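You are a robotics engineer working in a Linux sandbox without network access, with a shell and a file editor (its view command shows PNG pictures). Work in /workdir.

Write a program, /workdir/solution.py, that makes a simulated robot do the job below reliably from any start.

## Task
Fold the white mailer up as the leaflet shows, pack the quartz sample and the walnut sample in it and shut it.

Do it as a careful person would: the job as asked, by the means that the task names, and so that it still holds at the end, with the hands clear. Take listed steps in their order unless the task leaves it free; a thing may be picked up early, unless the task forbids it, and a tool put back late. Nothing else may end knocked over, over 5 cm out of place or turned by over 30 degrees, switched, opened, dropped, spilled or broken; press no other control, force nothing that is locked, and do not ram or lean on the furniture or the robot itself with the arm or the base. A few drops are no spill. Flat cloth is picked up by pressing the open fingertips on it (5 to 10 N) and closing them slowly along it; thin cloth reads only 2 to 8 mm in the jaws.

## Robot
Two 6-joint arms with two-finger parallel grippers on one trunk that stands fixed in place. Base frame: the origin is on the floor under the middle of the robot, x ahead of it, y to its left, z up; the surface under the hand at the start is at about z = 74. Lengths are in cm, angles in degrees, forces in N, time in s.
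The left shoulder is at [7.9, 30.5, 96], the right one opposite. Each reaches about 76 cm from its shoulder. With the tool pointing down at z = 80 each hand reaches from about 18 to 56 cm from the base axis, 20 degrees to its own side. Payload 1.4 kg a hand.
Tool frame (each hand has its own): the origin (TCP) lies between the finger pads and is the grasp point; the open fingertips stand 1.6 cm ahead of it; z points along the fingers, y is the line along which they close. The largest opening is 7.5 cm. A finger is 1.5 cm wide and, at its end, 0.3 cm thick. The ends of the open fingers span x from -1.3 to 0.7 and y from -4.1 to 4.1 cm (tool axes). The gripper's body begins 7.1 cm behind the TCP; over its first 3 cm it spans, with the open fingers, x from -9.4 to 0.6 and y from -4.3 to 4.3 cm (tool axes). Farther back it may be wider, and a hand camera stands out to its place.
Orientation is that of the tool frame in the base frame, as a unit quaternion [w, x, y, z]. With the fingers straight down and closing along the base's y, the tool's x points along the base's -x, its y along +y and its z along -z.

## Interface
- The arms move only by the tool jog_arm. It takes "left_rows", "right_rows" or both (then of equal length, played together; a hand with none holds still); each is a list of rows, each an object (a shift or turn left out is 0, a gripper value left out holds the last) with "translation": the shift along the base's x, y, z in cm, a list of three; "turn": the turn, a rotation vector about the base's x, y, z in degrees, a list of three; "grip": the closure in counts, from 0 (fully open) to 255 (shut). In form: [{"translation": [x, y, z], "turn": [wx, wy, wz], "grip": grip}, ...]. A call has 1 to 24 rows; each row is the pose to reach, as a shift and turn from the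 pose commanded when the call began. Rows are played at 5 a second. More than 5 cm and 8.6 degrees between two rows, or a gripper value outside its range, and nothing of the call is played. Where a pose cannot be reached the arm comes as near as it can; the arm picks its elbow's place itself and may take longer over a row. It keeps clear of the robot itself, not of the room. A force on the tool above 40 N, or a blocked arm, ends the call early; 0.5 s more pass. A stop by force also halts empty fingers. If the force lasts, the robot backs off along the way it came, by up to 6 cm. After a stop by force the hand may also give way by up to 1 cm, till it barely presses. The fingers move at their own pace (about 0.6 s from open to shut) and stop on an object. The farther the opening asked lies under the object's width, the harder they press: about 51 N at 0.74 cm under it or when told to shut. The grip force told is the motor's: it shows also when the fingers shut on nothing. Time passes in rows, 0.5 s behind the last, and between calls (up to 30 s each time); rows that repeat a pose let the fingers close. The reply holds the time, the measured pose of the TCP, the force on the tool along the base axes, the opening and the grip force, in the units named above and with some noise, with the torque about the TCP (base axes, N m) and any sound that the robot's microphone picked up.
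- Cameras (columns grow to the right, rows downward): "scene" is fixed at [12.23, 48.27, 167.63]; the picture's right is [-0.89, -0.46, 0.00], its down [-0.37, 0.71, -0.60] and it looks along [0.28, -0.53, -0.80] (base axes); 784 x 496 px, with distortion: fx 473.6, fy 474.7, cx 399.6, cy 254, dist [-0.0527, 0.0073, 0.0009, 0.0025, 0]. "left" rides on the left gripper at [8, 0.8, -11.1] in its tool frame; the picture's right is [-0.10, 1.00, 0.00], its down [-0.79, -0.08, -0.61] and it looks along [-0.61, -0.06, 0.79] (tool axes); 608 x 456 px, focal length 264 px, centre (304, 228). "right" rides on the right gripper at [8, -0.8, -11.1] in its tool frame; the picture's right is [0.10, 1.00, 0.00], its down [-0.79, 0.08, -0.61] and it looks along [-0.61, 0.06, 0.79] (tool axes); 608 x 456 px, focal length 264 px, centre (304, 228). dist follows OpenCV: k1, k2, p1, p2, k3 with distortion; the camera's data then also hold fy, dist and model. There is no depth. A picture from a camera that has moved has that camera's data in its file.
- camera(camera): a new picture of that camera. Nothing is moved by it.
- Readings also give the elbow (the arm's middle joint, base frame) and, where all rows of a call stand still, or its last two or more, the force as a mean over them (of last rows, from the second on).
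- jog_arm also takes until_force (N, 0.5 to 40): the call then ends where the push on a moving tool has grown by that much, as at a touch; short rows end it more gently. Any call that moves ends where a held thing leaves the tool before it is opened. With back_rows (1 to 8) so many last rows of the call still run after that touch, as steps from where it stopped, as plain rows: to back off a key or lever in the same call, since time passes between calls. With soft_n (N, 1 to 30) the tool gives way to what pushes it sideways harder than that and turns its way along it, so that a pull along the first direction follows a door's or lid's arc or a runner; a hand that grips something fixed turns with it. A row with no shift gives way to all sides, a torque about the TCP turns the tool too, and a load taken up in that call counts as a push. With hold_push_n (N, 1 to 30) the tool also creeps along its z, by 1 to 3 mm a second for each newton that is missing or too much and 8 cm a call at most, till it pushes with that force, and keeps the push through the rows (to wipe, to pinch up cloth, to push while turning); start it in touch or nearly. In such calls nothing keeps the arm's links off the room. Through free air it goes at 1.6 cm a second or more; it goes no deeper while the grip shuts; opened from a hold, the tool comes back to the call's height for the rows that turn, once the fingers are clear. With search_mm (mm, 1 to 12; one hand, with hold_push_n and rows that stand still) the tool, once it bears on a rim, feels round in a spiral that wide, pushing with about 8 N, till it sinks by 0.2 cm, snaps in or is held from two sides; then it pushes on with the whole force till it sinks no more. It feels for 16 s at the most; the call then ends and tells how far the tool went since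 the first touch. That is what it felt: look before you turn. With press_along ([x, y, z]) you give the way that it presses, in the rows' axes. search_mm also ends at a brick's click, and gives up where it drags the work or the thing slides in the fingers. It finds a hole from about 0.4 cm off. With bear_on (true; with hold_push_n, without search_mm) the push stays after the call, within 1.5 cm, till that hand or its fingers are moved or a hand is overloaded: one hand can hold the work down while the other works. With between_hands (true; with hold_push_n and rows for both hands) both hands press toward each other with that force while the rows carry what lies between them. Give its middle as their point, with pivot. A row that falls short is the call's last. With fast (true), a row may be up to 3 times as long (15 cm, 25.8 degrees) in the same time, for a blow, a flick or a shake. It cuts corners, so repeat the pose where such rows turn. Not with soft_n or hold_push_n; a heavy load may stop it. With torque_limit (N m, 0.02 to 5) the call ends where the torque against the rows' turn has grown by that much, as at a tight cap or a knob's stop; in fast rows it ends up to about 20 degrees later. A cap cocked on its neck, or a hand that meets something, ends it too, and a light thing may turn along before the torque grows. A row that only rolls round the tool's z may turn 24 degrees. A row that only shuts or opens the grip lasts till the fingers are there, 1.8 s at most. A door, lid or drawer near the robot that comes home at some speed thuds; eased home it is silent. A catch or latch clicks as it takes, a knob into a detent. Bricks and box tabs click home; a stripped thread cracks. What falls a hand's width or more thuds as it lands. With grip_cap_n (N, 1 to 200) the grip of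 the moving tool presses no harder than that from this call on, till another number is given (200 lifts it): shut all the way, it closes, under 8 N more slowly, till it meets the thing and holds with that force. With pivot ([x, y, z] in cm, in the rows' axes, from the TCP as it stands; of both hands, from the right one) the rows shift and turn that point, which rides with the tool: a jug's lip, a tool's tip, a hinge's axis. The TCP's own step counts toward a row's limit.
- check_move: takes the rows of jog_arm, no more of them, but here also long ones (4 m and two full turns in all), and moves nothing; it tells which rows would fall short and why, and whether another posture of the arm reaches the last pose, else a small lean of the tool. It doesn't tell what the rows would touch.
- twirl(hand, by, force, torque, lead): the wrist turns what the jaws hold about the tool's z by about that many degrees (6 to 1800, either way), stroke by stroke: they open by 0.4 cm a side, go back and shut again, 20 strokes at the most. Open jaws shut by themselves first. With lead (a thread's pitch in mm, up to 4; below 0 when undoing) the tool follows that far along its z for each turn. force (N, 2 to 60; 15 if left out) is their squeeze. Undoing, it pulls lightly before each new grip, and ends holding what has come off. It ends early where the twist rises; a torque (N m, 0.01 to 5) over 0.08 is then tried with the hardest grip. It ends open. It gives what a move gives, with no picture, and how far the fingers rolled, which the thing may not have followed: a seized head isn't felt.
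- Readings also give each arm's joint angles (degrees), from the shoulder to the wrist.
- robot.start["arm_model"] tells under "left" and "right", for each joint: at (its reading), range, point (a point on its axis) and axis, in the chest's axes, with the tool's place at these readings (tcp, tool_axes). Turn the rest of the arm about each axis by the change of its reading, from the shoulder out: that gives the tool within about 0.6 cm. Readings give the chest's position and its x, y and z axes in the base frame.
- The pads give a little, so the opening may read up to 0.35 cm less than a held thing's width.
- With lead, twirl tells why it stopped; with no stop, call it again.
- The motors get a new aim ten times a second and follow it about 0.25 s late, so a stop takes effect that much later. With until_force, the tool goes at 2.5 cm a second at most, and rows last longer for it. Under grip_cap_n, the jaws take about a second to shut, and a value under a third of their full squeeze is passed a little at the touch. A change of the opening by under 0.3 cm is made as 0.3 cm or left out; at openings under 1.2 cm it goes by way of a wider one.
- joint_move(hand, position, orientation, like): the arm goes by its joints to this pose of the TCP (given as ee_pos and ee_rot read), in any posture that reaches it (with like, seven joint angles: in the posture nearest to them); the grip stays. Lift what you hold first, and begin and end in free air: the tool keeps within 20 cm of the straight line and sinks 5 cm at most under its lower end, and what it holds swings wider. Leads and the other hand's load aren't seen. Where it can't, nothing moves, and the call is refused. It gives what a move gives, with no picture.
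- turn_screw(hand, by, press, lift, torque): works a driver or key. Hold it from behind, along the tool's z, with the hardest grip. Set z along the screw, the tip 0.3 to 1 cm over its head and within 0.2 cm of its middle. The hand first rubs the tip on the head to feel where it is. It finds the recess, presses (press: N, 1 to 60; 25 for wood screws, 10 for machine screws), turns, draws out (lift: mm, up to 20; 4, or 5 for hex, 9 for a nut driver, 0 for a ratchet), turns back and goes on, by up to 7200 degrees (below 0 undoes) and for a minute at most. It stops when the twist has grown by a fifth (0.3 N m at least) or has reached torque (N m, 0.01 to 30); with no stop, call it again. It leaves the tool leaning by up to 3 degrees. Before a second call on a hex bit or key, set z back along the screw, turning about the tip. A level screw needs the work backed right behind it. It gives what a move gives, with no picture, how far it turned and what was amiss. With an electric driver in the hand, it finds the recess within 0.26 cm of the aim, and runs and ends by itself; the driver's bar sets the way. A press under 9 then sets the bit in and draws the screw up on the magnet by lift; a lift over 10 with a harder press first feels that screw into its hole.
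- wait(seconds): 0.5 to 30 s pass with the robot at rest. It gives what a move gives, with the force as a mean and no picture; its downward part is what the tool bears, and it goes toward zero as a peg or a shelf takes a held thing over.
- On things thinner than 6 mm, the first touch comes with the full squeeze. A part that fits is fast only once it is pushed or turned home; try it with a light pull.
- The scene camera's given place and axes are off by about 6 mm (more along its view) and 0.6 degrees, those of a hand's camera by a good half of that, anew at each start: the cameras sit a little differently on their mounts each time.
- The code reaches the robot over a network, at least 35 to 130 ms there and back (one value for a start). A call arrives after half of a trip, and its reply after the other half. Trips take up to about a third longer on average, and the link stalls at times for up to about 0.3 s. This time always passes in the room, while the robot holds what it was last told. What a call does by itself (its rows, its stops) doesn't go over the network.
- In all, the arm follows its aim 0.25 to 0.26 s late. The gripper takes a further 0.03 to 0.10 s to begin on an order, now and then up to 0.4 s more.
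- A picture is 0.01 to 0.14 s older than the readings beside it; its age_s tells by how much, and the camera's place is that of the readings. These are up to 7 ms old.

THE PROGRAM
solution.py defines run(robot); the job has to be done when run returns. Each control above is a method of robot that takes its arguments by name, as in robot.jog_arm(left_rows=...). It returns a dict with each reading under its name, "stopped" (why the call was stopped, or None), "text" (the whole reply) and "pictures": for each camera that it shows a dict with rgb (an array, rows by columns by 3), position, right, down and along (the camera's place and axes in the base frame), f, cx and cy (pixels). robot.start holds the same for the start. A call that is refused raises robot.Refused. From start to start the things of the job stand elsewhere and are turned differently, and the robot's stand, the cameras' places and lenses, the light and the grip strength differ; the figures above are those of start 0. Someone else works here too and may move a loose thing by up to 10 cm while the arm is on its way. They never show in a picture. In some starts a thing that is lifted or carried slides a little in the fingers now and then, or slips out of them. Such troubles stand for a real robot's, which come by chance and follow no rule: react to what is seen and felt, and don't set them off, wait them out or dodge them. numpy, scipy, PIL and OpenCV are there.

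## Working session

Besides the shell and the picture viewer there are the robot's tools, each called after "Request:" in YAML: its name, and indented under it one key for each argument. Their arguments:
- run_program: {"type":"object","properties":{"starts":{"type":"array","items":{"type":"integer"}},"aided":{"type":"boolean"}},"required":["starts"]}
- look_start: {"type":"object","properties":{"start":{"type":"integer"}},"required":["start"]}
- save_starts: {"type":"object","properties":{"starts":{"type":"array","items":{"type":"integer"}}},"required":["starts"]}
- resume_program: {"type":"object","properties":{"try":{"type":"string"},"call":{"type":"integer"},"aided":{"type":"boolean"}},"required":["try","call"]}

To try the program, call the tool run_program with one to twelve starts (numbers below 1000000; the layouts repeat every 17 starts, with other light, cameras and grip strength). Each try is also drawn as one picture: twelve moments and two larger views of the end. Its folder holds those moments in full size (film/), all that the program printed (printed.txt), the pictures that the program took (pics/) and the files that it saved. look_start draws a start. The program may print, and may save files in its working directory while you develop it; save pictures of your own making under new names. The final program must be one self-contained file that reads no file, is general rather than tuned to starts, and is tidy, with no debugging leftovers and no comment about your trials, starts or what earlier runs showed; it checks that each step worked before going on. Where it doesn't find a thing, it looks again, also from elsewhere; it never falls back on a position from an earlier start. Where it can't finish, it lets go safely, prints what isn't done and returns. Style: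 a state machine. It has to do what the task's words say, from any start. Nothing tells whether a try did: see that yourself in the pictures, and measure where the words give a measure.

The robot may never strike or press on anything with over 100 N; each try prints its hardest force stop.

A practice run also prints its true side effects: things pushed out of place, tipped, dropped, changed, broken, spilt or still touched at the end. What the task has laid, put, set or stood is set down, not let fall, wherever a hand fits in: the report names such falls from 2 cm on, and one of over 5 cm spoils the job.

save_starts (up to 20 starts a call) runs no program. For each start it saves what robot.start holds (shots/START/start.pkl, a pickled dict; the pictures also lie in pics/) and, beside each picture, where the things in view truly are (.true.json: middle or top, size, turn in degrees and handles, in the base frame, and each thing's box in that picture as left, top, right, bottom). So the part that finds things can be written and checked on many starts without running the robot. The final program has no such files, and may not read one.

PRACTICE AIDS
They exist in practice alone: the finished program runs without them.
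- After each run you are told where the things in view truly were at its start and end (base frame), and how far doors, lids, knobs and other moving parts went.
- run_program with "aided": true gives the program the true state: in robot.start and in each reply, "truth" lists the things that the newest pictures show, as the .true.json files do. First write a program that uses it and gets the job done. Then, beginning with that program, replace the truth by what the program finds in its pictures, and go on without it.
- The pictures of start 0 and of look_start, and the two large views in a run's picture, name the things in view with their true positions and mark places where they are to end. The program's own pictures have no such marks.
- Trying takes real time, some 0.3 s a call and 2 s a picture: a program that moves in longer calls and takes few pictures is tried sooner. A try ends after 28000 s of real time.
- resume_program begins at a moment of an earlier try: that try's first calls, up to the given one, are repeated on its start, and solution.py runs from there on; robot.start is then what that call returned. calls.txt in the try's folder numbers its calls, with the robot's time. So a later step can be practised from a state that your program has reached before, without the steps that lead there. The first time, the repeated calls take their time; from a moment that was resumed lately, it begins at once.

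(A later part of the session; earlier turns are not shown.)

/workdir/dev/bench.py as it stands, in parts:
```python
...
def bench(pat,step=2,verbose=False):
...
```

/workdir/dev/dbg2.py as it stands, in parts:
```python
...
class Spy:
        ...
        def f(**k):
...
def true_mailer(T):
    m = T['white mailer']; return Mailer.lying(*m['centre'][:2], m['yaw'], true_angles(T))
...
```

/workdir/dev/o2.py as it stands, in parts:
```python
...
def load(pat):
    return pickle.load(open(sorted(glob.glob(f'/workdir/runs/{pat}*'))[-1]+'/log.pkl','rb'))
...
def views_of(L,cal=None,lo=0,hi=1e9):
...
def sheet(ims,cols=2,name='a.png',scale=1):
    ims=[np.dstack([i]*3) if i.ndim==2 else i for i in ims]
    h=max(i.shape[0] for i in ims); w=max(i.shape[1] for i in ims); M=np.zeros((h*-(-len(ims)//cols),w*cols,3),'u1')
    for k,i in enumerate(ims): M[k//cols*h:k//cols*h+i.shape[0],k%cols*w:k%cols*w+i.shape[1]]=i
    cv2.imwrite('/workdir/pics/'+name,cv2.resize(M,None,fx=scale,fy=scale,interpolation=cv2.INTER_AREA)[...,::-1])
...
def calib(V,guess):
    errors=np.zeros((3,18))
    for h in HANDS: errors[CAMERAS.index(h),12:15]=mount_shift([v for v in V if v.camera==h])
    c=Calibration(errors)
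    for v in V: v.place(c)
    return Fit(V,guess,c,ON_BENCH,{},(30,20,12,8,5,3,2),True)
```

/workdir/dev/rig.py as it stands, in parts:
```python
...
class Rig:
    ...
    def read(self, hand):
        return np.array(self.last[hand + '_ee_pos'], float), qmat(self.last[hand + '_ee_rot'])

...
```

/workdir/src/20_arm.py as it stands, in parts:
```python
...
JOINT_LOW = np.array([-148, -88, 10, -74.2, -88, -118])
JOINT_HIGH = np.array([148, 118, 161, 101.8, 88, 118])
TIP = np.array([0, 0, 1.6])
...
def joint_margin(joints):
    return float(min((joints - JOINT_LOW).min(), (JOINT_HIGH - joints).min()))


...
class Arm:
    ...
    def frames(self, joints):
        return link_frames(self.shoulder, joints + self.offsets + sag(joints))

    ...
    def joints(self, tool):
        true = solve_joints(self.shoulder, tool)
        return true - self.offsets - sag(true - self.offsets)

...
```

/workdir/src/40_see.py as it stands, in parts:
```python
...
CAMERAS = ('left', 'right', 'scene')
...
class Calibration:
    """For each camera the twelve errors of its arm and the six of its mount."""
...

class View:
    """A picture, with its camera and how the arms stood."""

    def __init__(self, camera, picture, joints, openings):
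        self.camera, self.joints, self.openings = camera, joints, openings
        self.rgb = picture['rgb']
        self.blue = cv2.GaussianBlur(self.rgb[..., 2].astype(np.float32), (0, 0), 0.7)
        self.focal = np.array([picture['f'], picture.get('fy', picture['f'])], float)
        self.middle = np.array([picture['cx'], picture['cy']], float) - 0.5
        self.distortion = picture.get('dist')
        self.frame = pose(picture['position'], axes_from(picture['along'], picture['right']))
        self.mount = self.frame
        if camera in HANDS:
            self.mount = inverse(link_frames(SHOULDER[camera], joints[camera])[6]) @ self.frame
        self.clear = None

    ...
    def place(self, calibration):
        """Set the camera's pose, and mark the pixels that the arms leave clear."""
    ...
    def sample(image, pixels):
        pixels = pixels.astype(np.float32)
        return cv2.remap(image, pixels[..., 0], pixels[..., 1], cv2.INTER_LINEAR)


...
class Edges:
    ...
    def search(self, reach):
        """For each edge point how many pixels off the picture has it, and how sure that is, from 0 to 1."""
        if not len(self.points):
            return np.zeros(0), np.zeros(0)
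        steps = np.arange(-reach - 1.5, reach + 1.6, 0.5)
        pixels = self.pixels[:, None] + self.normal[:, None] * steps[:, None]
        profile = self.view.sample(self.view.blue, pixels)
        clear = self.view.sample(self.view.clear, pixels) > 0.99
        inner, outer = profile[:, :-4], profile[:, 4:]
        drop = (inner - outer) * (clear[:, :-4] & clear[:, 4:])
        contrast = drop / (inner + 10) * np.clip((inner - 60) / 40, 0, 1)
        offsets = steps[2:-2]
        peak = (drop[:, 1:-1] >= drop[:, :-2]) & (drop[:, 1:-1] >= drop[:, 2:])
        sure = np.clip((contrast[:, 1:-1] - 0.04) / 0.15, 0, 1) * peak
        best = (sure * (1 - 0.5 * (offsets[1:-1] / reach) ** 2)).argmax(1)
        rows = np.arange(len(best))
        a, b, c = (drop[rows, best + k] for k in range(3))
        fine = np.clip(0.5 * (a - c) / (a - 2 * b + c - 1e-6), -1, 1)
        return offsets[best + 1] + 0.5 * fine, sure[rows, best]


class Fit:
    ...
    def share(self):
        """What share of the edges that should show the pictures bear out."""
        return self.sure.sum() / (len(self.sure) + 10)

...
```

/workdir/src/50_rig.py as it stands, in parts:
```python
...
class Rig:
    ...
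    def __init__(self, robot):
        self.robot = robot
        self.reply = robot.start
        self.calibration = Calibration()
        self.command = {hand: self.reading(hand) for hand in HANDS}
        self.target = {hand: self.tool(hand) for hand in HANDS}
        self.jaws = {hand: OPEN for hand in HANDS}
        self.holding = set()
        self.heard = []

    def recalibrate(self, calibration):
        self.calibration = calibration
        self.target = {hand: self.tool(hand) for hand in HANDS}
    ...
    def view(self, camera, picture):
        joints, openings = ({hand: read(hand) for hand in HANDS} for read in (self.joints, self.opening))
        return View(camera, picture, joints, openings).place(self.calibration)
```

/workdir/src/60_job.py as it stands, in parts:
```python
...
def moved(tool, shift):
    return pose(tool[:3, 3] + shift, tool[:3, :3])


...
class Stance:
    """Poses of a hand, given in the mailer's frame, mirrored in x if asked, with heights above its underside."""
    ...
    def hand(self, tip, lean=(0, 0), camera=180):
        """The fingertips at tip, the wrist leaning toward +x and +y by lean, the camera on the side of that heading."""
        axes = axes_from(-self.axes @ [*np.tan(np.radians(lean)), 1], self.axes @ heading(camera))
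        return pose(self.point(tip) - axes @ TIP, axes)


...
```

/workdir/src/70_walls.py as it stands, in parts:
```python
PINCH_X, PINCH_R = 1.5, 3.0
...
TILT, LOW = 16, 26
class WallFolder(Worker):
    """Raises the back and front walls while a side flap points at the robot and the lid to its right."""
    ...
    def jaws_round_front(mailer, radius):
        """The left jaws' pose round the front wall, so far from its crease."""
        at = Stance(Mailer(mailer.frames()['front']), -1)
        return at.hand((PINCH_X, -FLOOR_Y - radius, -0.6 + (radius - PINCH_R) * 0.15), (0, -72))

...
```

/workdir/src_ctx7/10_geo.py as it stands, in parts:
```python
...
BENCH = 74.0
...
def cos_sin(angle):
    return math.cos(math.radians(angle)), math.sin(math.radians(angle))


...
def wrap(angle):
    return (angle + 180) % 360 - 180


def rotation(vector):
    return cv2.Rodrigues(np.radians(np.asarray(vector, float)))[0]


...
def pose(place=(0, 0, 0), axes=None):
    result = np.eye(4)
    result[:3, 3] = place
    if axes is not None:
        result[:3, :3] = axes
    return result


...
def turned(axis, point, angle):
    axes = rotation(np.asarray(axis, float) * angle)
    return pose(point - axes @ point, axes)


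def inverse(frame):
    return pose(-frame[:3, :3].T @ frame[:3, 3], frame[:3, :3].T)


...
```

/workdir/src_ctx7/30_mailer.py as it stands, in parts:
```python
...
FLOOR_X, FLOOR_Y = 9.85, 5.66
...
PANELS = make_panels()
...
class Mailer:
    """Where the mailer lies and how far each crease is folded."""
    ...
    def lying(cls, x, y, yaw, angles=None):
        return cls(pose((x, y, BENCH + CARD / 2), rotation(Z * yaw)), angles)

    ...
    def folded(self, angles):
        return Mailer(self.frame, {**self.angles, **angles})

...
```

```bash
cd /workdir; cat > /tmp/b.py <<'E'
exec(open('/workdir/dev/o2.py').read())
for pat in ('051_start0','051_start4','050_start3','050_start10'):
    L=load(pat); K={c:[] for c in CAMERAS}
    def k(rgb):
        r,b=(cv2.GaussianBlur(rgb[...,k].astype(np.float32),(0,0),.7) for k in (0,2))
        return np.percentile(((b+1)/(r+1))[r>50][::7],20)
    print(pat,{c:round(float(k(p['rgb'])),2) for c,p in L[0]['reply']['pictures'].items()})
    for e in L[1:]:
        if e['kind']=='camera': c=e['args']['camera']; K[c].append(k(e['reply']['pictures'][c]['rgb']))
    for c in CAMERAS: print('  ',c,len(K[c]),np.percentile(K[c],(0,10,50,90,100)).round(2))
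E
python /tmp/b.py; cat runs/051_start0/out.txt | tail -42 | cut -c1-220; cat runs/051_start4/out.txt | tail -22 | cut -c1-220
```

```text
051_start0 {'scene': 0.59, 'right': 0.62, 'left': 0.63}
   left 67 [0.57 0.59 0.64 0.67 0.85]
   right 66 [0.57 0.63 0.64 0.67 0.81]
   scene 57 [0.59 0.59 0.59 0.59 0.6]
051_start4 {'scene': 0.64, 'right': 0.62, 'left': 0.62}
   left 28 [0.58 0.58 0.64 0.68 0.83]
   right 28 [0.63 0.64 0.65 0.67 0.7]
   scene 19 [0.63 0.63 0.64 0.64 0.64]
050_start3 {'scene': 0.75, 'right': 0.69, 'left': 0.7}
   left 13 [0.71 0.71 0.74 0.75 0.76]
   right 13 [0.68 0.68 0.71 0.73 0.73]
   scene 3 [0.74 0.74 0.75 0.75 0.75]
050_start10 {'scene': 0.79, 'right': 0.75, 'left': 0.69}
   left 13 [0.68 0.68 0.72 0.83 0.86]
   right 13 [0.73 0.75 0.77 0.92 0.97]
   scene 3 [0.78 0.79 0.79 0.79 0.79]
      seen [36 -0.1 74.2] y-90.3 t0 lid=-2 fe+=84 w+=98 w-=94 (0.49 of 289)
[558 t=1125] seen: [36.2, 0.1, 74.1] y-91.0 t0 w-=94 w+=95
      seen [36.2 3.8 74.2] y-138.8 t0 lid=-2 fe+=84 w+=98 w-=94 (0.59 of 394)
[568 t=1143] seen: [36.5, 4.1, 74.1] y-139.0 t0 w-=94 w+=95
      seen [36.4 4 74.2] y-138.7 t0 lid=-2 fe+=84 w+=96 w-=94 (0.56 of 374)
[573 t=1151] seen: [36.5, 4.1, 74.1] y-139.0 t0 w-=94? w+=95
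      seen [37.8 6.5 74.2] y-178.9 t0 lid=-2 fe+=84 w+=97 w-=94 (0.59 of 358)
[583 t=1168] seen: [38.1, 6.6, 74.1] y-179.0 t0 w-=94 w+=95
      seen [38 6.4 74.2] y-178.9 t0 lid=-2 fe+=84 w+=97 w-=94 (0.54 of 263)
[588 t=1177] seen: [38.1, 6.6, 74.1] y-179.0 t0 w-=94 w+=95
[589 t=1179] stopped: [38.1, 6.3, 74.1] y-179.0 t0 w-=94 w+=95 | l s[0 -0.1 -0] F[1 2 0] o0.0 | r s[-0.1 0 -0] F[1 -0 0] o0.0
[591 t=1186] lid 62: [38.1, 6.3, 74.1] y-179.0 t0 w-=94 lid=61 w+=95 | l s[0.1 -0.1 0] F[-0 0 2] o0.0 | r s[0 -0.1 -0.3] F[-3 -3 2] o0.0
[594 t=1196] down: [38.1, 6.3, 74.1] y-179.0 t0 w-=94 lid=88 w+=95 | l s[-0 0 -0.2] F[-1 -1 0] o0.0 | r s[-0 -0.2 -0.4] F[-2 -3 4] o0.0
      seen [37.9 6.1 74.2] y-178.7 t0 lid=53 fe+=84 w+=97 w-=94 (0.60 of 462)
[601 t=1210] seen: [38.1, 6.3, 74.1] y-179.0 t0 w-=94 lid=54 w+=95
STATE crease_tuck
SAVE 601
[605 t=1219] [53 0 0]: [38.1, 6.3, 74.1] y-179.0 t0 w-=94 lid=54 w+=95 | l s[0.1 0.1 -0.1] F[0 0 1] o5.04 | r s[0.1 -0.1 -0.1] F[-2 -1 2] o6.02
[606 t=1221] [88  0  0]: [38.1, 6.3, 74.1] y-179.0 t0 w-=94 tuck=2 lid=88 w+=95 | l s[-0 -0.1 -0.1] F[-0 0 2] o5.04 | r s[0.1 -0.1 -0.1] F[-2 -1 1] o6.02
[607 t=1222] [87 40  0]: [38.1, 6.4, 74.7] y-179.0 t5 w-=94 tuck=33 lid=87 w+=95 | l s[0.1 -0.7 -0.3] F[-1 4 5] o5.04 | r s[0.1 -0.1 -0.1] F[-0 -0 1] o6.02
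[608 t=1224] [83 50 28]: [38.1, 6.3, 74.1] y-179.0 t0 w-=94 tuck=44 lid=87 w+=95 | l s[0.1 -0.9 0.2] F[2 3 2] o5.04 | r s[0 -0 -0] F[-1 -1 1] o6.02
[609 t=1226] [68 70 32]: [38.1, 6.0, 74.1] y-178.0 t0 w-=94 tuck=44 lid=81 w+=95 | l s[0.2 -1.9 0.8] F[0 6 -2] o5.04 | r s[-0.1 0.3 0.3] F[0 -5 1] o6.02
[610 t=1228] [55 90 32]: [38.0, 5.9, 74.1] y-178.0 t0 w-=94 tuck=88 lid=60 w+=95 | l s[0.2 -1.3 0.5] F[0 4 -1] o5.04 | r s[-0.1 0.3 0.3] F[-1 -4 1] o6.02
[611 t=1230] [ 44 108  32]: [38.0, 5.9, 74.1] y-178.0 t0 w-=94 tuck=111 lid=48 w+=95 | l s[0.2 -0.9 0.5] F[-2 3 -1] o5.04 | r s[-0.1 0.3 0.3] F[-1 -4 0] o6.02
[612 t=1235] held: [38.0, 5.9, 74.1] y-178.0 t0 w-=94 tuck=112 lid=48 w+=95 | l s[0.2 -0.8 0.5] F[-1 3 1] o5.04 | r s[-0.1 0.4 0.3] F[0 -4 0] o6.02
      seen [37.8 5.7 74.1] y-178.5 t1 lid=53 tuck=61 fe+=84 w+=98 w-=94 (0.65 of 234)
[617 t=1240] seen: [38.0, 6.1, 74.1] y-179.0 t0 w-=94? tuck=64 lid=54 w+=95
STATE tuck_in
SAVE 617
[619 t=1248] [53 61 4 2]: [38.0, 6.1, 74.1] y-179.0 t0 w-=94? tuck=65 lid=54 w+=95 | l s[0.2 -0.1 -0.1] F[-2 1 1] o5.64 | r s[-0.1 0.2 0.2] F[-0 -1 0] o6.02
[620 t=1250] [52 82 4 2]: [38.0, 6.1, 74.1] y-179.0 t0 w-=94? tuck=84 lid=55 w+=95 | l s[0.2 -0.1 0] F[-0 3 2] o6.25 | r s[-0.1 0.2 0.2] F[0 -3 1] o6.02
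[621 t=1252] [52 100 4 2]: [38.0, 6.1, 74.1] y-179.0 t0 w-=94? tuck=105 lid=57 w+=95 | l s[0.2 -0.2 0.1] F[-1 4 2] o5.97 | r s[-0.1 0.2 0.2] F[-0 -3 1] o6.02
[622 t=1254] [50 112 4 1]: [38.0, 6.1, 74.1] y-179.0 t0 w-=94? tuck=119 lid=48 w+=95 | l s[0.2 -0.2 0.2] F[0 3 0] o5.38 | r s[-0.1 0.2 0.2] F[-0 -2 -0] o6.02
[623 t=1256] [52 113 4 0]: [38.0, 6.1, 74.1] y-179.0 t0 w-=94? tuck=122 lid=53 w+=95 | l s[0.1 -0.2 0.2] F[-2 2 1] o3.84 | r s[-0.1 0.2 0.2] F[-0 -1 0] o6.02
[624 t=1258] [62 112 4 0]: [38.0, 6.1, 74.1] y-179.0 t0 w-=94? tuck=124 lid=64 w+=95 | l s[0 -0.2 0.1] F[-0 2 3] o3.02 | r s[-0.1 0.2 0.2] F[0 -2 2] o6.02
   ! 625 stopped in row 6 (left hand): the held thing left the tool; the commanded pose is now the  {}
[626 t=1261] [72 104 2 0]: [38.0, 6.2, 74.1] y-179.0 t0 w-=94? tuck=138 lid=71 w+=95 | l s[-0.1 0.2 -0.2] F[-1 -2 1] o1.88 | r s[-0.1 0.2 0.2] F[-0 -0 1] o6.02
      seen [38 6.9 74] y-173.3 t1 lid=57 tuck=85 fe+=84 w+=98 w-=94 (0.19 of 246)
[631 t=1266] seen: [36.8, 11.9, 74.1] y154.0 t0 w-=94? tuck=81 lid=43 w+=95
['tuck_in:1832', 'survey:1020', 'observe:1042']
[631 t=1266] SETBACK the mailer does not look as it should: [36.8, 11.9, 74.1] y154.0 t0 w-=94? tuck=81 lid=43 w+=95 | l s[-0 0.1 -0] F[-1 1 -1] o1.77 | r s[-0.1 0.2 0.2] F[-1 -1 -1] o6.02
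FAIL RuntimeError('stop') ['run:1907', 't:1993']
      seen [44.8 10.1 74.4] y-179.0 t3 front=20 back=34 (0.79 of 197)
[167 t=325] seen: [44.7, 9.8, 74.5] y-179.0 t3 back=35 front=21
STATE raise_back
SAVE 167
[170 t=344] held: [45.0, 11.1, 77.3] y-178.0 t33 o-=2 back=52 front=58 | l s[-0.2 -0.2 -0.3] F[-2 5 4] o0.21 | r s[0 0.4 -0.2] F[-2 -6 2] o0.0
      seen [44.5 9.9 74.6] y-178.3 t2 front=19 back=77 (0.44 of 307)
[176 t=355] seen: [44.8, 9.8, 74.2] y-178.0 t0 back=71 front=25 lid=9 tuck=3
[181 t=376] held: [44.8, 9.3, 74.1] y-179.0 t0 back=26 front=25 lid=-2 | l s[-0.1 0.1 -0.4] F[-2 -1 2] o0.21 | r s[0 -0.1 -0.3] F[-3 -1 1] o0.0
      seen [44.8 9.5 74.5] y-178.2 t2 front=19 back=62 (0.41 of 391)
[187 t=387] seen: [44.8, 9.3, 74.1] y-178.0 t0 back=25 front=25 lid=-2
[192 t=412] held: [45.0, 8.9, 74.1] y-178.0 t0 back=21 front=25 lid=-2 | l s[-0.1 0.1 -0.4] F[-2 -1 2] o0.21 | r s[-0.1 -0.2 -0.5] F[-3 -3 2] o0.0
      seen [45 9.2 74.4] y-178.2 t2 front=19 back=62 (0.41 of 392)
[198 t=422] seen: [45.0, 8.9, 74.1] y-178.0 t0 back=21 front=25 lid=-2
[203 t=446] held: [45.0, 8.6, 74.1] y-179.0 t0 back=20 front=25 lid=-2 | l s[-0.1 0.1 -0.3] F[-1 -1 3] o0.21 | r s[-0 -0.3 -1.3] F[-2 -6 9] o0.0
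      seen [44.9 8.9 74.5] y-178.6 t2 front=19 back=62 (0.42 of 398)
[209 t=457] seen: [45.0, 8.6, 74.1] y-179.0 t0 back=20 front=25 lid=-2
[214 t=480] held: [45.0, 8.4, 74.1] y-179.0 t0 back=20 front=25 lid=-2 | l s[-0.1 0.2 -0.4] F[-3 -0 2] o0.21 | r s[0.1 -0.6 -2.1] F[-1 -9 16] o0.0
      seen [44.8 8.6 74.5] y-179.3 t2 front=19 back=62 (0.43 of 395)
[220 t=490] seen: [45.0, 8.4, 74.1] y-179.0 t0 back=19 front=25 lid=-2
['raise_back:1439', 'crease_wall:1425']
[220 t=490] SETBACK the back wall will not stay up: [45.0, 8.4, 74.1] y-179.0 t0 back=19 front=25 lid=-2 | l s[-0.1 0.2 -0.4] F[0 -0 2] o0.21 | r s[-0 -0 -0.1] F[-2 -2 -1] o0.0
FAIL RuntimeError('stop') ['run:1907', 't:1993']
```

```bash
cd /workdir; grep -v "^      seen" runs/051_start0/out.txt | sed -n '1,200p' | grep -v "short\|pressed" | cut -c1-190 | head -120; grep -A14 "STATE take_front" runs/051_start4/out.txt | cut -c1-200
```

```text
STATE explore
SAVE 0
[50 t=100] seen: [48.6, -21.3, 74.1] y-39.0 t0 
[50 t=100] samples [(array([49.5, 19.5]), 56), (array([32.5, -53]), 60)] edge 23.1: [48.6, -21.3, 74.1] y-39.0 t0 
STATE clear_samples
SAVE 50
[54 t=111] taken: [48.6, -21.3, 74.1] y-39.0 t0  | l s[-0.1 -0.1 -0.2] F[-1 -1 3] o4.96
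     [('quartz', [49.9, 19.6, 74.9], array([-24.7, 32.6, 0.8]), 0), ('walnut', [32.3, -52.7, 74.9], array([7.1, -34.7, 0.8]), 0)]
[56 t=117] down: [48.6, -21.3, 74.1] y-39.0 t0  | l s[-0 0 -0.3] F[-2 -2 6] o4.96
     [('quartz', [32.1, 49.7, 74.9], array([-57.5, 44.8, 0.8]), 0), ('walnut', [32.3, -52.7, 74.9], array([7.1, -34.7, 0.8]), 0)]
STATE drag_blank
SAVE 58
[69 t=143] seen: [41.7, -7.2, 74.2] y-41.0 t0 
[80 t=165] seen: [35.4, 3.2, 74.2] y-41.0 t0 
[94 t=192] seen: [34.0, 5.8, 74.2] y-89.0 t0 
[108 t=220] seen: [35.4, 9.5, 74.2] y-136.0 t0 
[120 t=245] seen: [38.0, 11.3, 74.2] y-168.0 t0 
[131 t=266] seen: [35.6, 13.8, 74.2] y-175.0 t0 
STATE take_front
SAVE 131
[136 t=275] seen: [35.6, 13.8, 74.2] y-175.0 t0 
[140 t=277] seen: [35.2, 13.8, 76.8] y-175.0 t11 o+=-9
[144 t=280] seen: [34.9, 13.8, 77.7] y-175.0 t16 o+=-9
[146 t=286] pinched: [35.1, 13.7, 77.0] y-175.0 t12 front=16 o+=-10 | l s[0.3 0.3 -0.6] F[-2 -1 1] o0.23 | r s[0.4 0.1 -0.4] F[-1 -2 4] o0.0
[152 t=291] seen: [35.9, 13.2, 74.7] y-176.0 t5 front=18 back=5
STATE start_back
SAVE 152
[157 t=295] seen: [41.7, 10.6, 74.5] y-180.0 t4 front=20 back=4
[159 t=303] pinned: [41.7, 10.6, 74.5] y-180.0 t4 front=20 back=4 | l s[-0 0.2 -0.6] F[-2 -1 2] o0.23 | r s[0.1 -0.5 -1.3] F[-1 -3 8] o0.0
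[161 t=314] swung 92: [41.8, 5.2, 79.8] y180.0 t89 front=8 | l s[0.1 -0.5 0] F[-5 4 -3] o0.21 | r s[-0 -0.6 -1.3] F[-1 -1 8] o0.0
[167 t=321] seen: [41.7, 10.0, 74.5] y-179.0 t3 front=21 back=42
STATE raise_back
SAVE 167
[171 t=342] held: [41.8, 10.1, 74.1] y-179.0 t0 front=26 be-=-22 back=146 be+=-22 | l s[-0 -0.1 -0.2] F[-2 4 5] o0.21 | r s[0.1 0.4 -0.9] F[1 -8 9] o0.0
[177 t=353] seen: [41.9, 9.9, 74.1] y-179.0 t0 front=25 be-=-8 back=84 be+=-8?
STATE start_front
SAVE 177
[187 t=375] seen: [41.8, 9.5, 74.1] y-179.0 t0 front=61 be-=-8 back=82 be+=-8
STATE raise_front
SAVE 187
[193 t=386] seen: [41.8, 9.5, 74.1] y-179.0 t0 front=61 be-=-8 back=82 be+=-8
[196 t=392] upright: [41.8, 9.5, 74.2] y-179.0 t1 front=100 be-=-8 back=81 be+=-8 | l s[0.1 -0.2 -0.2] F[-0 1 1] o0.27 | r s[-0 0.2 -0] F[-2 -2 1] o0.0
[200 t=408] held: [41.7, 9.4, 74.1] y-179.0 t0 front=148 fe-=-28 be-=-8 be+=-8 | l s[0.1 -0.5 -0.5] F[1 9 12] o5.0 | r s[-0.1 0.5 0.3] F[-2 -7 1] o0.0
[208 t=422] seen: [41.6, 9.5, 74.1] y-179.0 t0 fe-=-12 fe+=-12 be-=-8 back=84 be+=-8
STATE fold_ears
SAVE 208
[215 t=440] seen: [41.6, 9.5, 74.1] y-179.0 t0 fe-=-12 fe+=-12? be-=-8 back=84 be+=-8?
[226 t=462] seen: [37.1, 4.6, 74.2] y-96.0 t0 fe-=-12 fe+=-12 be-=-8 back=78? be+=-8
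[230 t=466] seen: [37.1, 4.6, 74.2] y-96.0 t0 fe-=-12 fe+=-12 be-=-8 back=78 be+=-8
[240 t=494] held: [37.0, 4.4, 74.2] y-95.0 t0 fe-=-12 fe+=-12 be-=-8? back=73 be+=152 | l s[0 0.1 -0.5] F[-2 3 13] o0.25 | r s[0.3 -0 0.1] F[-0 -1 2] o0.0
[246 t=518] held: [37.0, 4.4, 74.2] y-95.0 t0 fe-=-12 fe+=145 be-=-8 back=73 | l s[-0 0.2 -0.5] F[-2 4 13] o0.25 | r s[-0.3 0.2 0.1] F[1 -1 1] o0.0
[255 t=530] seen: [37.0, 4.2, 74.1] y-95.0 t0 fe-=-12 fe+=85 be-=-8 back=73
[259 t=535] seen: [37.0, 4.2, 74.1] y-95.0 t0 fe-=-12 fe+=85 be-=-8? back=73
[269 t=565] held: [37.0, 4.3, 74.1] y-96.0 t0 fe-=-12 fe+=85 be-=154 back=72 | l s[0.2 0 0.1] F[-0 2 -0] o0.0 | r s[0.1 -0.1 -0.5] F[-1 -4 13] o0.23
[275 t=590] held: [37.1, 4.3, 74.1] y-96.0 t0 fe-=153 fe+=85 back=72 | l s[-0.2 -0.1 0.2] F[1 1 -2] o0.0 | r s[0 -0.2 -0.5] F[-2 -4 12] o0.23
[284 t=602] seen: [37.1, 4.4, 74.1] y-96.0 t0 fe+=85 back=72
STATE make_sides
SAVE 284
[288 t=606] seen: [37.1, 4.4, 74.1] y-96.0 t0 fe+=85 back=72
[296 t=624] nudged: [37.1, 4.4, 74.2] y-96.0 t0 fe+=85 | l s[-0.1 0.1 0.1] F[5 0 -1] o0.0 | r s[0.1 -0.1 -0.4] F[-2 -5 17] o0.23
[302 t=641] lowered: [37.4, 4.6, 74.1] y-96.0 t0 o-=22 fe+=85 r-=9 i-=8 back=84 | l s[-0.1 0 0.2] F[2 3 -2] o0.0 | r s[-0.1 -0.3 -0.5] F[-3 -5 5] o0.23
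[305 t=651] upright: [37.5, 4.6, 74.1] y-97.0 t0 fe+=85 r-=43 i-=12 back=84 | l s[-0.5 -0.4 0.2] F[1 6 4] o5.64 | r s[-0.2 -0.3 -0.5] F[-2 -5 7] o0.23
[306 t=656] bend 120: [37.5, 4.5, 74.1] y-97.0 t0 fe+=85 i-=25 back=84 | l s[-0.9 -0.7 -0.1] F[-1 6 7] o4.73 | r s[-0.2 -0.3 -0.5] F[-2 -4 8] o0.23
[307 t=660] bend 160: [37.5, 4.5, 74.2] y-97.0 t0 fe+=85 r-=96 i-=59 back=85 | l s[-0.8 -0.2 -0.3] F[1 1 -0] o3.14 | r s[-0.2 -0.3 -0.5] F[-2 -4 9] o0.23
[308 t=662] pinched: [37.5, 4.5, 74.1] y-97.0 t0 fe+=85 r-=72 i-=108 back=85 | l s[-0.7 -0 -0.4] F[-3 3 7] o0.87 | r s[-0.2 -0.3 -0.5] F[-2 -3 7] o0.23
[310 t=666] light: [37.5, 4.6, 74.2] y-97.0 t0 fe+=85 r-=79 i-=102 back=85 | l s[0.1 -0.2 0.1] F[-2 2 1] o0.91 | r s[-0.2 -0.3 -0.5] F[-1 -3 7] o0.23
   ! 311  {'heard': 'click, click'}
[311 t=668] dragged: [37.5, 4.6, 74.1] y-97.0 t0 fe+=85 r-=80 i-=100 | l s[0.1 -0.3 -0.4] F[-6 2 19] o0.91 | r s[-0.2 -0.3 -0.5] F[-1 -2 7] o0.23
[314 t=672] above: [37.5, 4.6, 74.2] y-97.0 t0 fe+=85 r-=80 i-=99 | l s[0.1 -0.1 0.1] F[0 0 -0] o0.0 | r s[-0.2 -0.3 -0.5] F[-2 -3 6] o0.23
[319 t=680] seated: [37.5, 4.6, 74.1] y-97.0 t0 fe+=85 | l s[0 -0.1 -0.7] F[-8 3 26] o0.0 | r s[-0.2 -0.3 -0.5] F[-1 -2 6] o0.23
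[328 t=692] seen: [37.5, 4.7, 74.1] y-97.0 t0 fe+=85
[332 t=695] seen: [37.5, 4.7, 74.1] y-97.0 t0 fe+=85
[342 t=710] seen: [36.9, 4.4, 74.1] y-91.0 t0 fe+=85
[346 t=713] seen: [36.9, 4.4, 74.1] y-91.0 t0 fe+=85
[355 t=734] lowered: [36.8, 4.3, 74.2] y-90.0 t1 fe+=85 o+=20 r+=9 i+=8 | l s[0 0.2 -0.3] F[-1 6 11] o0.25 | r s[-0 0.3 0.1] F[1 -1 -2] o0.0
[358 t=744] upright: [36.9, 4.2, 74.2] y-90.0 t0 r+=42 i+=11 | l s[0 0.2 -0.3] F[-1 3 10] o0.25 | r s[-0.2 0.3 0] F[1 -3 2] o5.59
[359 t=749] bend 120: [36.9, 4.2, 74.1] y-90.0 t0 r+=99 i+=15 | l s[0 0.2 -0.3] F[-1 4 11] o0.25 | r s[-0.4 0.5 -0.1] F[-2 -6 6] o4.73
[360 t=754] bend 160: [36.9, 4.2, 74.1] y-90.0 t0 r+=99 i+=59 | l s[0 0.2 -0.3] F[-1 3 10] o0.25 | r s[-0.6 0.2 -0.3] F[-2 -3 3] o2.79
[361 t=756] pinched: [36.9, 4.2, 74.1] y-90.0 t0 r+=74 i+=106 | l s[0 0.2 -0.3] F[-1 4 10] o0.25 | r s[-0.6 -0.1 -0.4] F[1 1 9] o0.86
   ! 363  {'heard': 'click, click'}
[363 t=760] light: [36.9, 4.2, 74.2] y-90.0 t0 r+=81 i+=99 | l s[0 0.2 -0.3] F[-2 3 9] o0.25 | r s[-0.1 -0 0] F[2 2 -0] o0.89
[364 t=762] dragged: [36.9, 4.2, 74.1] y-90.0 t0 r+=81 i+=99 | l s[-0 0.3 -0.3] F[-1 4 9] o0.25 | r s[-0.1 0.1 -0.6] F[-2 -1 14] o0.87
[367 t=766] above: [36.9, 4.2, 74.2] y-90.0 t1 r+=81 i+=98 | l s[-0 0.3 -0.3] F[-1 3 10] o0.25 | r s[-0.1 0.1 -0.1] F[-1 -1 1] o0.0
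[373 t=774] seated: [36.9, 4.2, 74.1] y-90.0 t0  | l s[-0.1 0.3 -0.3] F[-2 4 9] o0.25 | r s[-0.2 0.2 -0.9] F[-6 -3 23] o0.0
[382 t=786] seen: [36.8, 3.9, 74.1] y-90.0 t0 
STATE pack_samples
SAVE 382
[386 t=790] seen: [36.8, 3.9, 74.1] y-90.0 t0 
[396 t=806] seen: [40.9, -3.0, 74.1] y-53.0 t0 
[398 t=814] plan 0.23: [40.9, -3.0, 74.1] y-52.0 t0 
[401 t=820] plan 0.23: [40.9, -3.0, 74.1] y-52.0 t0 
[403 t=824] taken: [40.9, -3.0, 74.1] y-52.0 t0  | l s[-0 0 -0.1] F[-2 -2 2] o4.98
     [('quartz', [32.1, 49.3, 74.9], array([-46.6, 25.3, 0.8]), 0), ('walnut', [32.3, -52.7, 74.9], array([33.9, -37.4, 0.8]), 0)]
[406 t=836] down: [40.6, -3.2, 74.1] y-52.0 t0  | l s[0.2 -0.2 -0] F[-1 1 2] o4.98
     [('quartz', [39.5, -2.6, 75.2], array([-1.2, -0.5, 1]), 0), ('walnut', [32.3, -52.7, 74.9], array([33.9, -37, 0.8]), 0)]
[414 t=851] seen: [40.3, -3.3, 74.1] y-51.0 t0 
[419 t=859] seen: [40.3, -3.3, 74.1] y-51.0 t0 
[430 t=877] seen: [40.5, -0.5, 74.1] y-83.0 t0 lid=5
[434 t=882] seen: [40.0, -0.4, 74.1] y-80.0 t0 
[444 t=895] seen: [40.6, 0.4, 74.1] y-94.0 t0 
[448 t=899] seen: [40.6, 0.4, 74.1] y-94.0 t0 
[458 t=918] seen: [41.1, 2.8, 74.1] y-127.0 t0 
[460 t=926] plan 0.31: [41.1, 2.8, 74.1] y-127.0 t0 
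[462 t=931] plan 0.31: [41.1, 2.8, 74.1] y-127.0 t0 
[464 t=934] taken: [41.1, 2.8, 74.1] y-127.0 t0  | r s[0 0.1 -0.1] F[-1 1 3] o4.94
     [('quartz', [41.5, 3.9, 75.2], array([-1.1, -0.3, 1]), 0), ('walnut', [32.3, -52.8, 74.9], array([49.7, 26.4, 0.8]), 0)]
[467 t=946] down: [41.1, 2.8, 74.1] y-127.0 t0  | r s[0.1 0.1 -0.2] F[-3 -3 2] o4.94
     [('quartz', [41.5, 3.9, 75.2], array([-1.1, -0.3, 1]), 0), ('walnut', [40.5, 2.6, 77.0], array([0.5, -0.4, 2.8]), 0)]
[476 t=965] seen: [41.1, 2.8, 74.1] y-127.0 t0 
STATE fold_wings
SAVE 476
[481 t=973] seen: [41.1, 2.8, 74.1] y-127.0 t0 
[492 t=994] seen: [38.1, 0.8, 74.1] y-99.0 t0 
[496 t=998] seen: [38.1, 0.8, 74.1] y-99.0 t0 
[506 t=1017] seen: [36.8, 0.3, 74.1] y-91.0 t0 
[510 t=1020] seen: [36.8, 0.3, 74.1] y-91.0 t0 
[520 t=1050] held: [36.6, 0.2, 74.1] y-91.0 t0 w-=159 lid=-3 | l s[0.4 0.1 0.1] F[-2 2 1] o0.0 | r s[0.1 0 -0.4] F[-2 -7 18] o0.27
[530 t=1068] seen: [36.6, 0.2, 74.1] y-91.0 t0 w-=94
[534 t=1072] seen: [36.6, 0.2, 74.1] y-91.0 t0 w-=94
[544 t=1103] held: [36.3, 0.1, 74.1] y-91.0 t0 w-=94? lid=-4 w+=162 | l s[0.2 0.1 -0.5] F[-2 6 17] o0.25 | r s[0.3 -0 0] F[-2 -1 1] o0.0
STATE take_front
SAVE 130
      seen [45.7 11.3 74.2] y-178.7 t0  (0.90 of 336)
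[136 t=280] seen: [45.6, 11.4, 74.2] y-178.0 t0 
      seen [45.3 11.3 76.3] y-178.7 t9 o+=-7 (0.82 of 279)
[140 t=282] seen: [45.3, 11.4, 76.3] y-178.0 t9 o+=-9
      seen [45.1 11.4 77.3] y-178.7 t14 o+=-8 (0.84 of 266)
[144 t=285] seen: [45.1, 11.4, 77.4] y-178.0 t14 o+=-9
[146 t=291] pinched: [45.1, 11.3, 76.8] y-179.0 t11 front=16 o+=-12 | l s[0.2 0.4 -0.8] F[1 1 2] o0.23 | r s[0 -0.1 -0.3] F[0 0 4] o0.0
      seen [45.6 11.2 75] y-179.3 t7 front=14 back=6 (0.92 of 391)
[152 t=297] seen: [45.7, 11.1, 74.8] y-179.0 t6 back=6 front=17
STATE start_back
SAVE 152
      seen [44.6 10.5 74.7] y-179.1 t4 front=16 back=3 (0.91 of 399)
[157 t=300] seen: [44.7, 10.4, 74.4] y-179.0 t3 back=3 front=20
```

```bash
cd /workdir; python - <<'E'
import re
s=open('src/40_see.py').read()
s=s.replace('''class View:
    """A picture, with its camera and how the arms stood."""

    def __init__(self, camera, picture, joints, openings):
        self.camera, self.joints, self.openings = camera, joints, openings
        self.rgb = picture['rgb']
        self.blue = cv2.GaussianBlur(self.rgb[..., 2].astype(np.float32), (0, 0), 0.7)
''','''def wood_blueness(rgb):
    """The ratio of blue to red that the bench has in a picture."""
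    red, _, blue = cv2.blur(rgb, (3, 3))[::3, ::3].reshape(-1, 3).T + 1.0
    return np.percentile((blue / red)[red >= min(50, red.max())], 20)


class View:
    """A picture, with its camera and how the arms stood; in white, the bench is dark whether lit or shaded."""

    def __init__(self, camera, picture, joints, openings, wood):
        self.camera, self.joints, self.openings = camera, joints, openings
        self.rgb = picture['rgb']
        red, _, self.blue = cv2.split(cv2.GaussianBlur(self.rgb.astype(np.float32), (0, 0), 0.7))
        self.white = self.blue - wood * red
''')
s=s.replace('''profile = self.view.sample(self.view.blue, pixels)''','''profile = self.view.sample(self.view.white, pixels)''')
s=s.replace('''contrast = drop / (inner + 10) * np.clip((inner - 60) / 40, 0, 1)''','''contrast = drop / (np.maximum(inner, 0) + 20)''')
s=s.replace('''(contrast[:, 1:-1] - 0.04) / 0.15''','''(contrast[:, 1:-1] - 0.08) / 0.15''')
open('src/40_see.py','w').write(s)
s=open('src/50_rig.py').read()
s=s.replace('''        self.heard = []

''','''        self.heard = []
        self.woods = {camera: [wood_blueness(robot.start['pictures'][camera]['rgb'])] for camera in CAMERAS}

''')
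s=s.replace('''        return View(camera, picture, joints, openings).place(self.calibration)''','''        self.woods[camera].append(wood_blueness(picture['rgb']))
        return View(camera, picture, joints, openings, np.percentile(self.woods[camera], 35)).place(self.calibration)''')
open('src/50_rig.py','w').write(s)
E
cat > /tmp/a.py <<'E'
exec(open('/workdir/dev/bench.py').read())
bench('051_start0',1,True)
for pat in ('050_start3','050_start10','050_start13','050_start2','051_start4'):
    L=load(pat); V=views_of(L,None,0,50); V=[v for v in V if v.n>12][:17]
    t=true_mailer(V[-1].truth); f=calib(V,t); print(pat,len(V),'%.2f'%f.share(),(f.mailer.centre-t.centre).round(2),round(wrap(f.mailer.yaw-t.yaw),1))
E
time python /tmp/a.py
```

```text
[67 0.92 0.04 -0.23 -0.16 0.16 0] 
[78 0.91 0.03 -0.19 -0.15 0.01 0] 
[92 0.95 0.03 -0.27 -0.26 0.24 0] 
[106 0.89 0.03 -0.22 -0.25 -0.1 0] 
[118 0.86 0.06 -0.25 -0.28 -0.03 0] 
[129 0.87 0.05 -0.19 -0.24 0.24 0] 
[134 0.82 0.17 -0.18 -0.07 0.2 0] 
[175 0.86 0.09 -0.25 0.01 0.27 -2.06] front
[185 0.94 0.03 -0.15 -0.22 0.11 -0.26] back
[191 0.93 0.04 0.08 -0.01 0.35 -0.24] front
[206 0.93 0.12 -0.24 -0.06 0.27 -0.14] back
[213 0.86 0.04 -0.02 -0.16 0.64 -3.97] front
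[224 0.86 0.08 -0.2 -0.22 0.78 -0.08] front
[228 0.93 0.05 -0.19 -0.15 0.75 -0.2] front
[253 0.89 0.05 -0.19 -0.13 -0.06 -1.28] back ear+
[257 0.88 0.05 -0.18 -0.18 -0.11 -0.45] front
[282 0.93 0.03 -0.16 -0.24 0.09 -1.76] back ear+
[286 0.91 0.05 -0.21 -0.15 0.07 -0.63] back ear-
[326 0.58 0.02 -0.19 -0.21 0.51 7.45] back
[330 0.85 0.02 -0.22 -0.27 0.39 -0.59] back ear+
[340 0.81 0.09 -0.1 -0.21 0.69 -1.47] back ear+
[344 0.88 0.02 -0.09 -0.21 0.5 -1.05] back ear+
[380 0.77 0.12 -0.15 -0.13 0.09 0.12] front
[384 0.71 0.04 -0.2 -0.09 -0.04 -0.24] front
[394 0.87 0.06 -0.18 -0.21 0.65 -0.42] front
[412 0.86 0.09 -0.19 -0.11 0.2 0.15] back
[417 0.86 0.11 -0.21 -0.16 0.37 0.6] front
[428 0.8 0.18 -0.11 -0.22 0.85 0.13] front
[432 0.76 0.11 -0.23 -0.16 0.52 -0.06] front
[442 0.56 0.16 -0.19 -0.12 -0.09 -9.17] back
[446 0.75 0.13 -0.15 -0.07 -0.04 -0.29] front
[456 0.88 0.13 -0.18 -0.13 -0.04 0.13] front
[474 0.86 0.1 -0.17 -0.19 -0.17 1.26] front
[479 0.88 0.07 -0.08 -0.14 -0.24 0.37] front
[490 0.52 0.07 -0.23 -0.05 0.36 7.7] back
[494 0.62 0.09 -0.19 -0.14 0.32 0.56] front
[504 0.76 0.1 -0.22 -0.31 0.42 0.35] front
[508 0.65 0.11 -0.26 -0.34 0.27 -0.09] front
[528 0.79 0.14 -0.18 -0.23 0.19 0.51] front
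[532 0.74 0.11 -0.07 -0.2 -0.07 -0.98] wing-
[552 0.78 0.12 -0.19 -0.2 0.66 0.52] front
[556 0.76 0.17 -0.18 -0.05 0.96 2.12] wing-
[566 0.84 0.14 -0.25 -0.13 0.13 -3.52] wing+
[571 0.76 0.05 -0.13 0.01 -0.09 -9.01] wing-
[581 0.89 0.13 -0.21 -0.05 0.2 -0.18] back
[586 0.82 0.07 -0.01 -0.13 -0.03 0.82] front
[599 0.82 0.11 -0.21 -0.11 0.28 -0.67] lid
[615 0.75 0.16 -0.27 -0.02 0.35 1.37] front
[629 0.75 0.1 -0.32 -0.08 0.26 -0.52] tuck
051_start0 7 share min/mean 0.82 0.89 wrong max 0.17 mean [-0.22 -0.2 0.1 0] sd [0.03 0.07 0.13 0] max [0.27 0.28 0.24 0]
051_start0 42 share min/mean 0.52 0.81 wrong max 0.18 mean [-0.17 -0.15 0.27 -0.36] sd [0.07 0.08 0.3 2.8] max [0.32 0.34 0.96 9.17]
050_start3 16 0.95 [-0.04 -0 0] -0.1
050_start10 17 0.93 [-0.02 0.08 0] -0.2
050_start13 16 0.88 [-0.06 -0.15 0] -0.2
050_start2 16 0.91 [-0 0 0] 0.3
051_start4 15 0.97 [0.02 0.02 0] 0.2
real	0m27.680s
user	0m27.401s
sys	0m1.024s
```

```bash
cd /workdir; cat > /tmp/c.py <<'E'
exec(open('/workdir/dev/o2.py').read())
exec(open('/workdir/src/70_walls.py').read())
arm=Calibration().arms['left']
for x in (40.5,41.5,43):
  for y in (5,8,11,14,17):
    r=[]
    for yaw in (170,180,190):
        place=Mailer.lying(x,y,yaw); at=Stance(place,-1); c,s=cos_sin(LOW)
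        tool=at.hand((PINCH_X,-FLOOR_Y-PINCH_R*c,0.15+PINCH_R*s),(0,LOW-90))
        grip=inverse(place.folded({'front':LOW}).frames()['front'])@tool
        def swung(a): return place.moved(turned(X,PANELS['back'].crease,-a)).folded({'front':max(3,LOW-a)}).frames()['front']@grip
        top=max([a for a in range(60,121,2) if min(joint_margin(arm.joints(swung(b))) for b in range(0,a+1,2))>5],default=0)
        j=arm.joints(swung(top+2)); r.append((top,int(np.argmin(np.minimum(j-JOINT_LOW,JOINT_HIGH-j)))))
    print(x,y,r)
E
python /tmp/c.py
```

```text
40.5 5 [(82, 3), (82, 3), (84, 3)]
40.5 8 [(86, 3), (86, 3), (86, 3)]
40.5 11 [(90, 3), (90, 3), (88, 3)]
40.5 14 [(96, 3), (92, 3), (90, 3)]
40.5 17 [(0, 3), (96, 3), (94, 3)]
41.5 5 [(80, 3), (82, 3), (82, 3)]
41.5 8 [(84, 3), (84, 3), (84, 3)]
41.5 11 [(88, 3), (88, 3), (88, 3)]
41.5 14 [(0, 3), (90, 3), (90, 3)]
41.5 17 [(0, 3), (94, 3), (92, 3)]
43 5 [(76, 3), (78, 3), (80, 3)]
43 8 [(82, 3), (82, 3), (82, 3)]
43 11 [(86, 3), (84, 3), (84, 3)]
43 14 [(0, 3), (88, 3), (88, 3)]
43 17 [(0, 3), (92, 3), (90, 3)]
```

```bash
cd /workdir; cat > /tmp/c.py <<'E'
exec(open('/workdir/dev/o2.py').read())
exec(open('/workdir/src/70_walls.py').read())
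arm=Calibration().arms['left']
def mm(tools):
    J=np.array([arm.joints(t) for t in tools]); M=np.minimum(J-JOINT_LOW,JOINT_HIGH-J); return int(M.min()),int(M.min(0).argmin())
for skew in (0,8,15,22):
  def sk(t): return t@pose(TIP)@pose(axes=rotation(Y*-skew))@pose(-TIP)
  print('skew',skew)
  r=[]
  for edge in (18.3,21.3,23,28,33.4):
    flat=Mailer.lying(edge+11.7,np.interp(edge,(21,22,32),(18,14,11)),185)
    tp=Mailer(turned(-Y,np.array([edge,0,BENCH]),16)@flat.frame)
    at=Stance(flat,-1); c,s=cos_sin(LOW)
    r.append((mm([sk(WallFolder.jaws_round_front(tp,r)) for r in (10,3)]),mm([sk(at.hand((PINCH_X,-FLOOR_Y-PINCH_R*c,0.4+PINCH_R*s),(0,LOW-90)))])))
  print('  take',r, (sk(WallFolder.jaws_round_front(flat,3))[:3,2]).round(2))
  for x,y,yaw in ((41.5,11,180),(41.5,14,185),(43,14,185)):
        place=Mailer.lying(x,y,yaw); at=Stance(place,-1); c,s=cos_sin(LOW)
        tool=sk(at.hand((PINCH_X,-FLOOR_Y-PINCH_R*c,0.15+PINCH_R*s),(0,LOW-90)))
        grip=inverse(place.folded({'front':LOW}).frames()['front'])@tool
        def swung(a): return place.moved(turned(X,PANELS['back'].crease,-a)).folded({'front':max(3,LOW-a)}).frames()['front']@grip
        print('  ',x,y,yaw,[mm([swung(b) for b in range(0,a+1,4)]) for a in (60,92,100,108)],'front',mm([place.folded({'front':a}).frames()['front']@grip for a in range(26,110,8)]))
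E
python /tmp/c.py
```

```text
skew 0
  take [((7, 3), (30, 4)), ((7, 3), (28, 4)), ((15, 3), (25, 4)), ((14, 4), (24, 4)), ((13, 4), (23, 4))] [0.08 -0.95 -0.31]
   41.5 11 180 [(24, 4), (-2, 3), (-14, 3), (-18, 3)] front (24, 4)
   41.5 14 185 [(24, 4), (3, 3), (-15, 3), (-19, 3)] front (24, 4)
   43 14 185 [(24, 4), (-3, 3), (-14, 3), (-18, 3)] front (24, 4)
skew 8
  take [((10, 3), (27, 4)), ((13, 3), (25, 4)), ((11, 4), (23, 4)), ((11, 4), (23, 4)), ((11, 4), (23, 4))] [0.22 -0.93 -0.31]
   41.5 11 180 [(23, 4), (13, 3), (-5, 3), (-14, 3)] front (23, 4)
   41.5 14 185 [(23, 4), (16, 3), (1, 3), (-15, 3)] front (23, 4)
   43 14 185 [(23, 4), (13, 3), (-6, 3), (-14, 3)] front (23, 4)
skew 15
  take [((13, 4), (24, 4)), ((10, 4), (23, 4)), ((9, 4), (23, 4)), ((9, 4), (24, 4)), ((9, 4), (25, 4))] [0.34 -0.89 -0.3]
   41.5 11 180 [(23, 4), (23, 4), (11, 3), (-10, 3)] front (23, 4)
   41.5 14 185 [(23, 4), (23, 4), (14, 3), (-7, 3)] front (23, 4)
   43 14 185 [(23, 4), (23, 4), (11, 3), (-10, 3)] front (23, 4)
skew 22
  take [((8, 4), (22, 4)), ((6, 4), (22, 4)), ((8, 4), (23, 4)), ((6, 4), (26, 4)), ((9, 4), (28, 4))] [0.45 -0.85 -0.29]
   41.5 11 180 [(25, 4), (25, 4), (23, 3), (7, 3)] front (25, 4)
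   41.5 14 185 [(25, 4), (25, 4), (24, 3), (10, 3)] front (25, 4)
   43 14 185 [(25, 4), (25, 4), (23, 3), (6, 3)] front (25, 4)
```

```bash
cd /workdir; cat > /tmp/a.py <<'E'
exec(open('/workdir/dev/o2.py').read())
L=load('051_start0'); cal=Calibration(np.array(L[-1]['before']['errors']))
V=views_of(L,cal,412,414)+views_of(L,cal,474,476)
sheet([v.rgb for v in V],3,scale=0.75)
E
python /tmp/a.py
```

```text
(no output)
```

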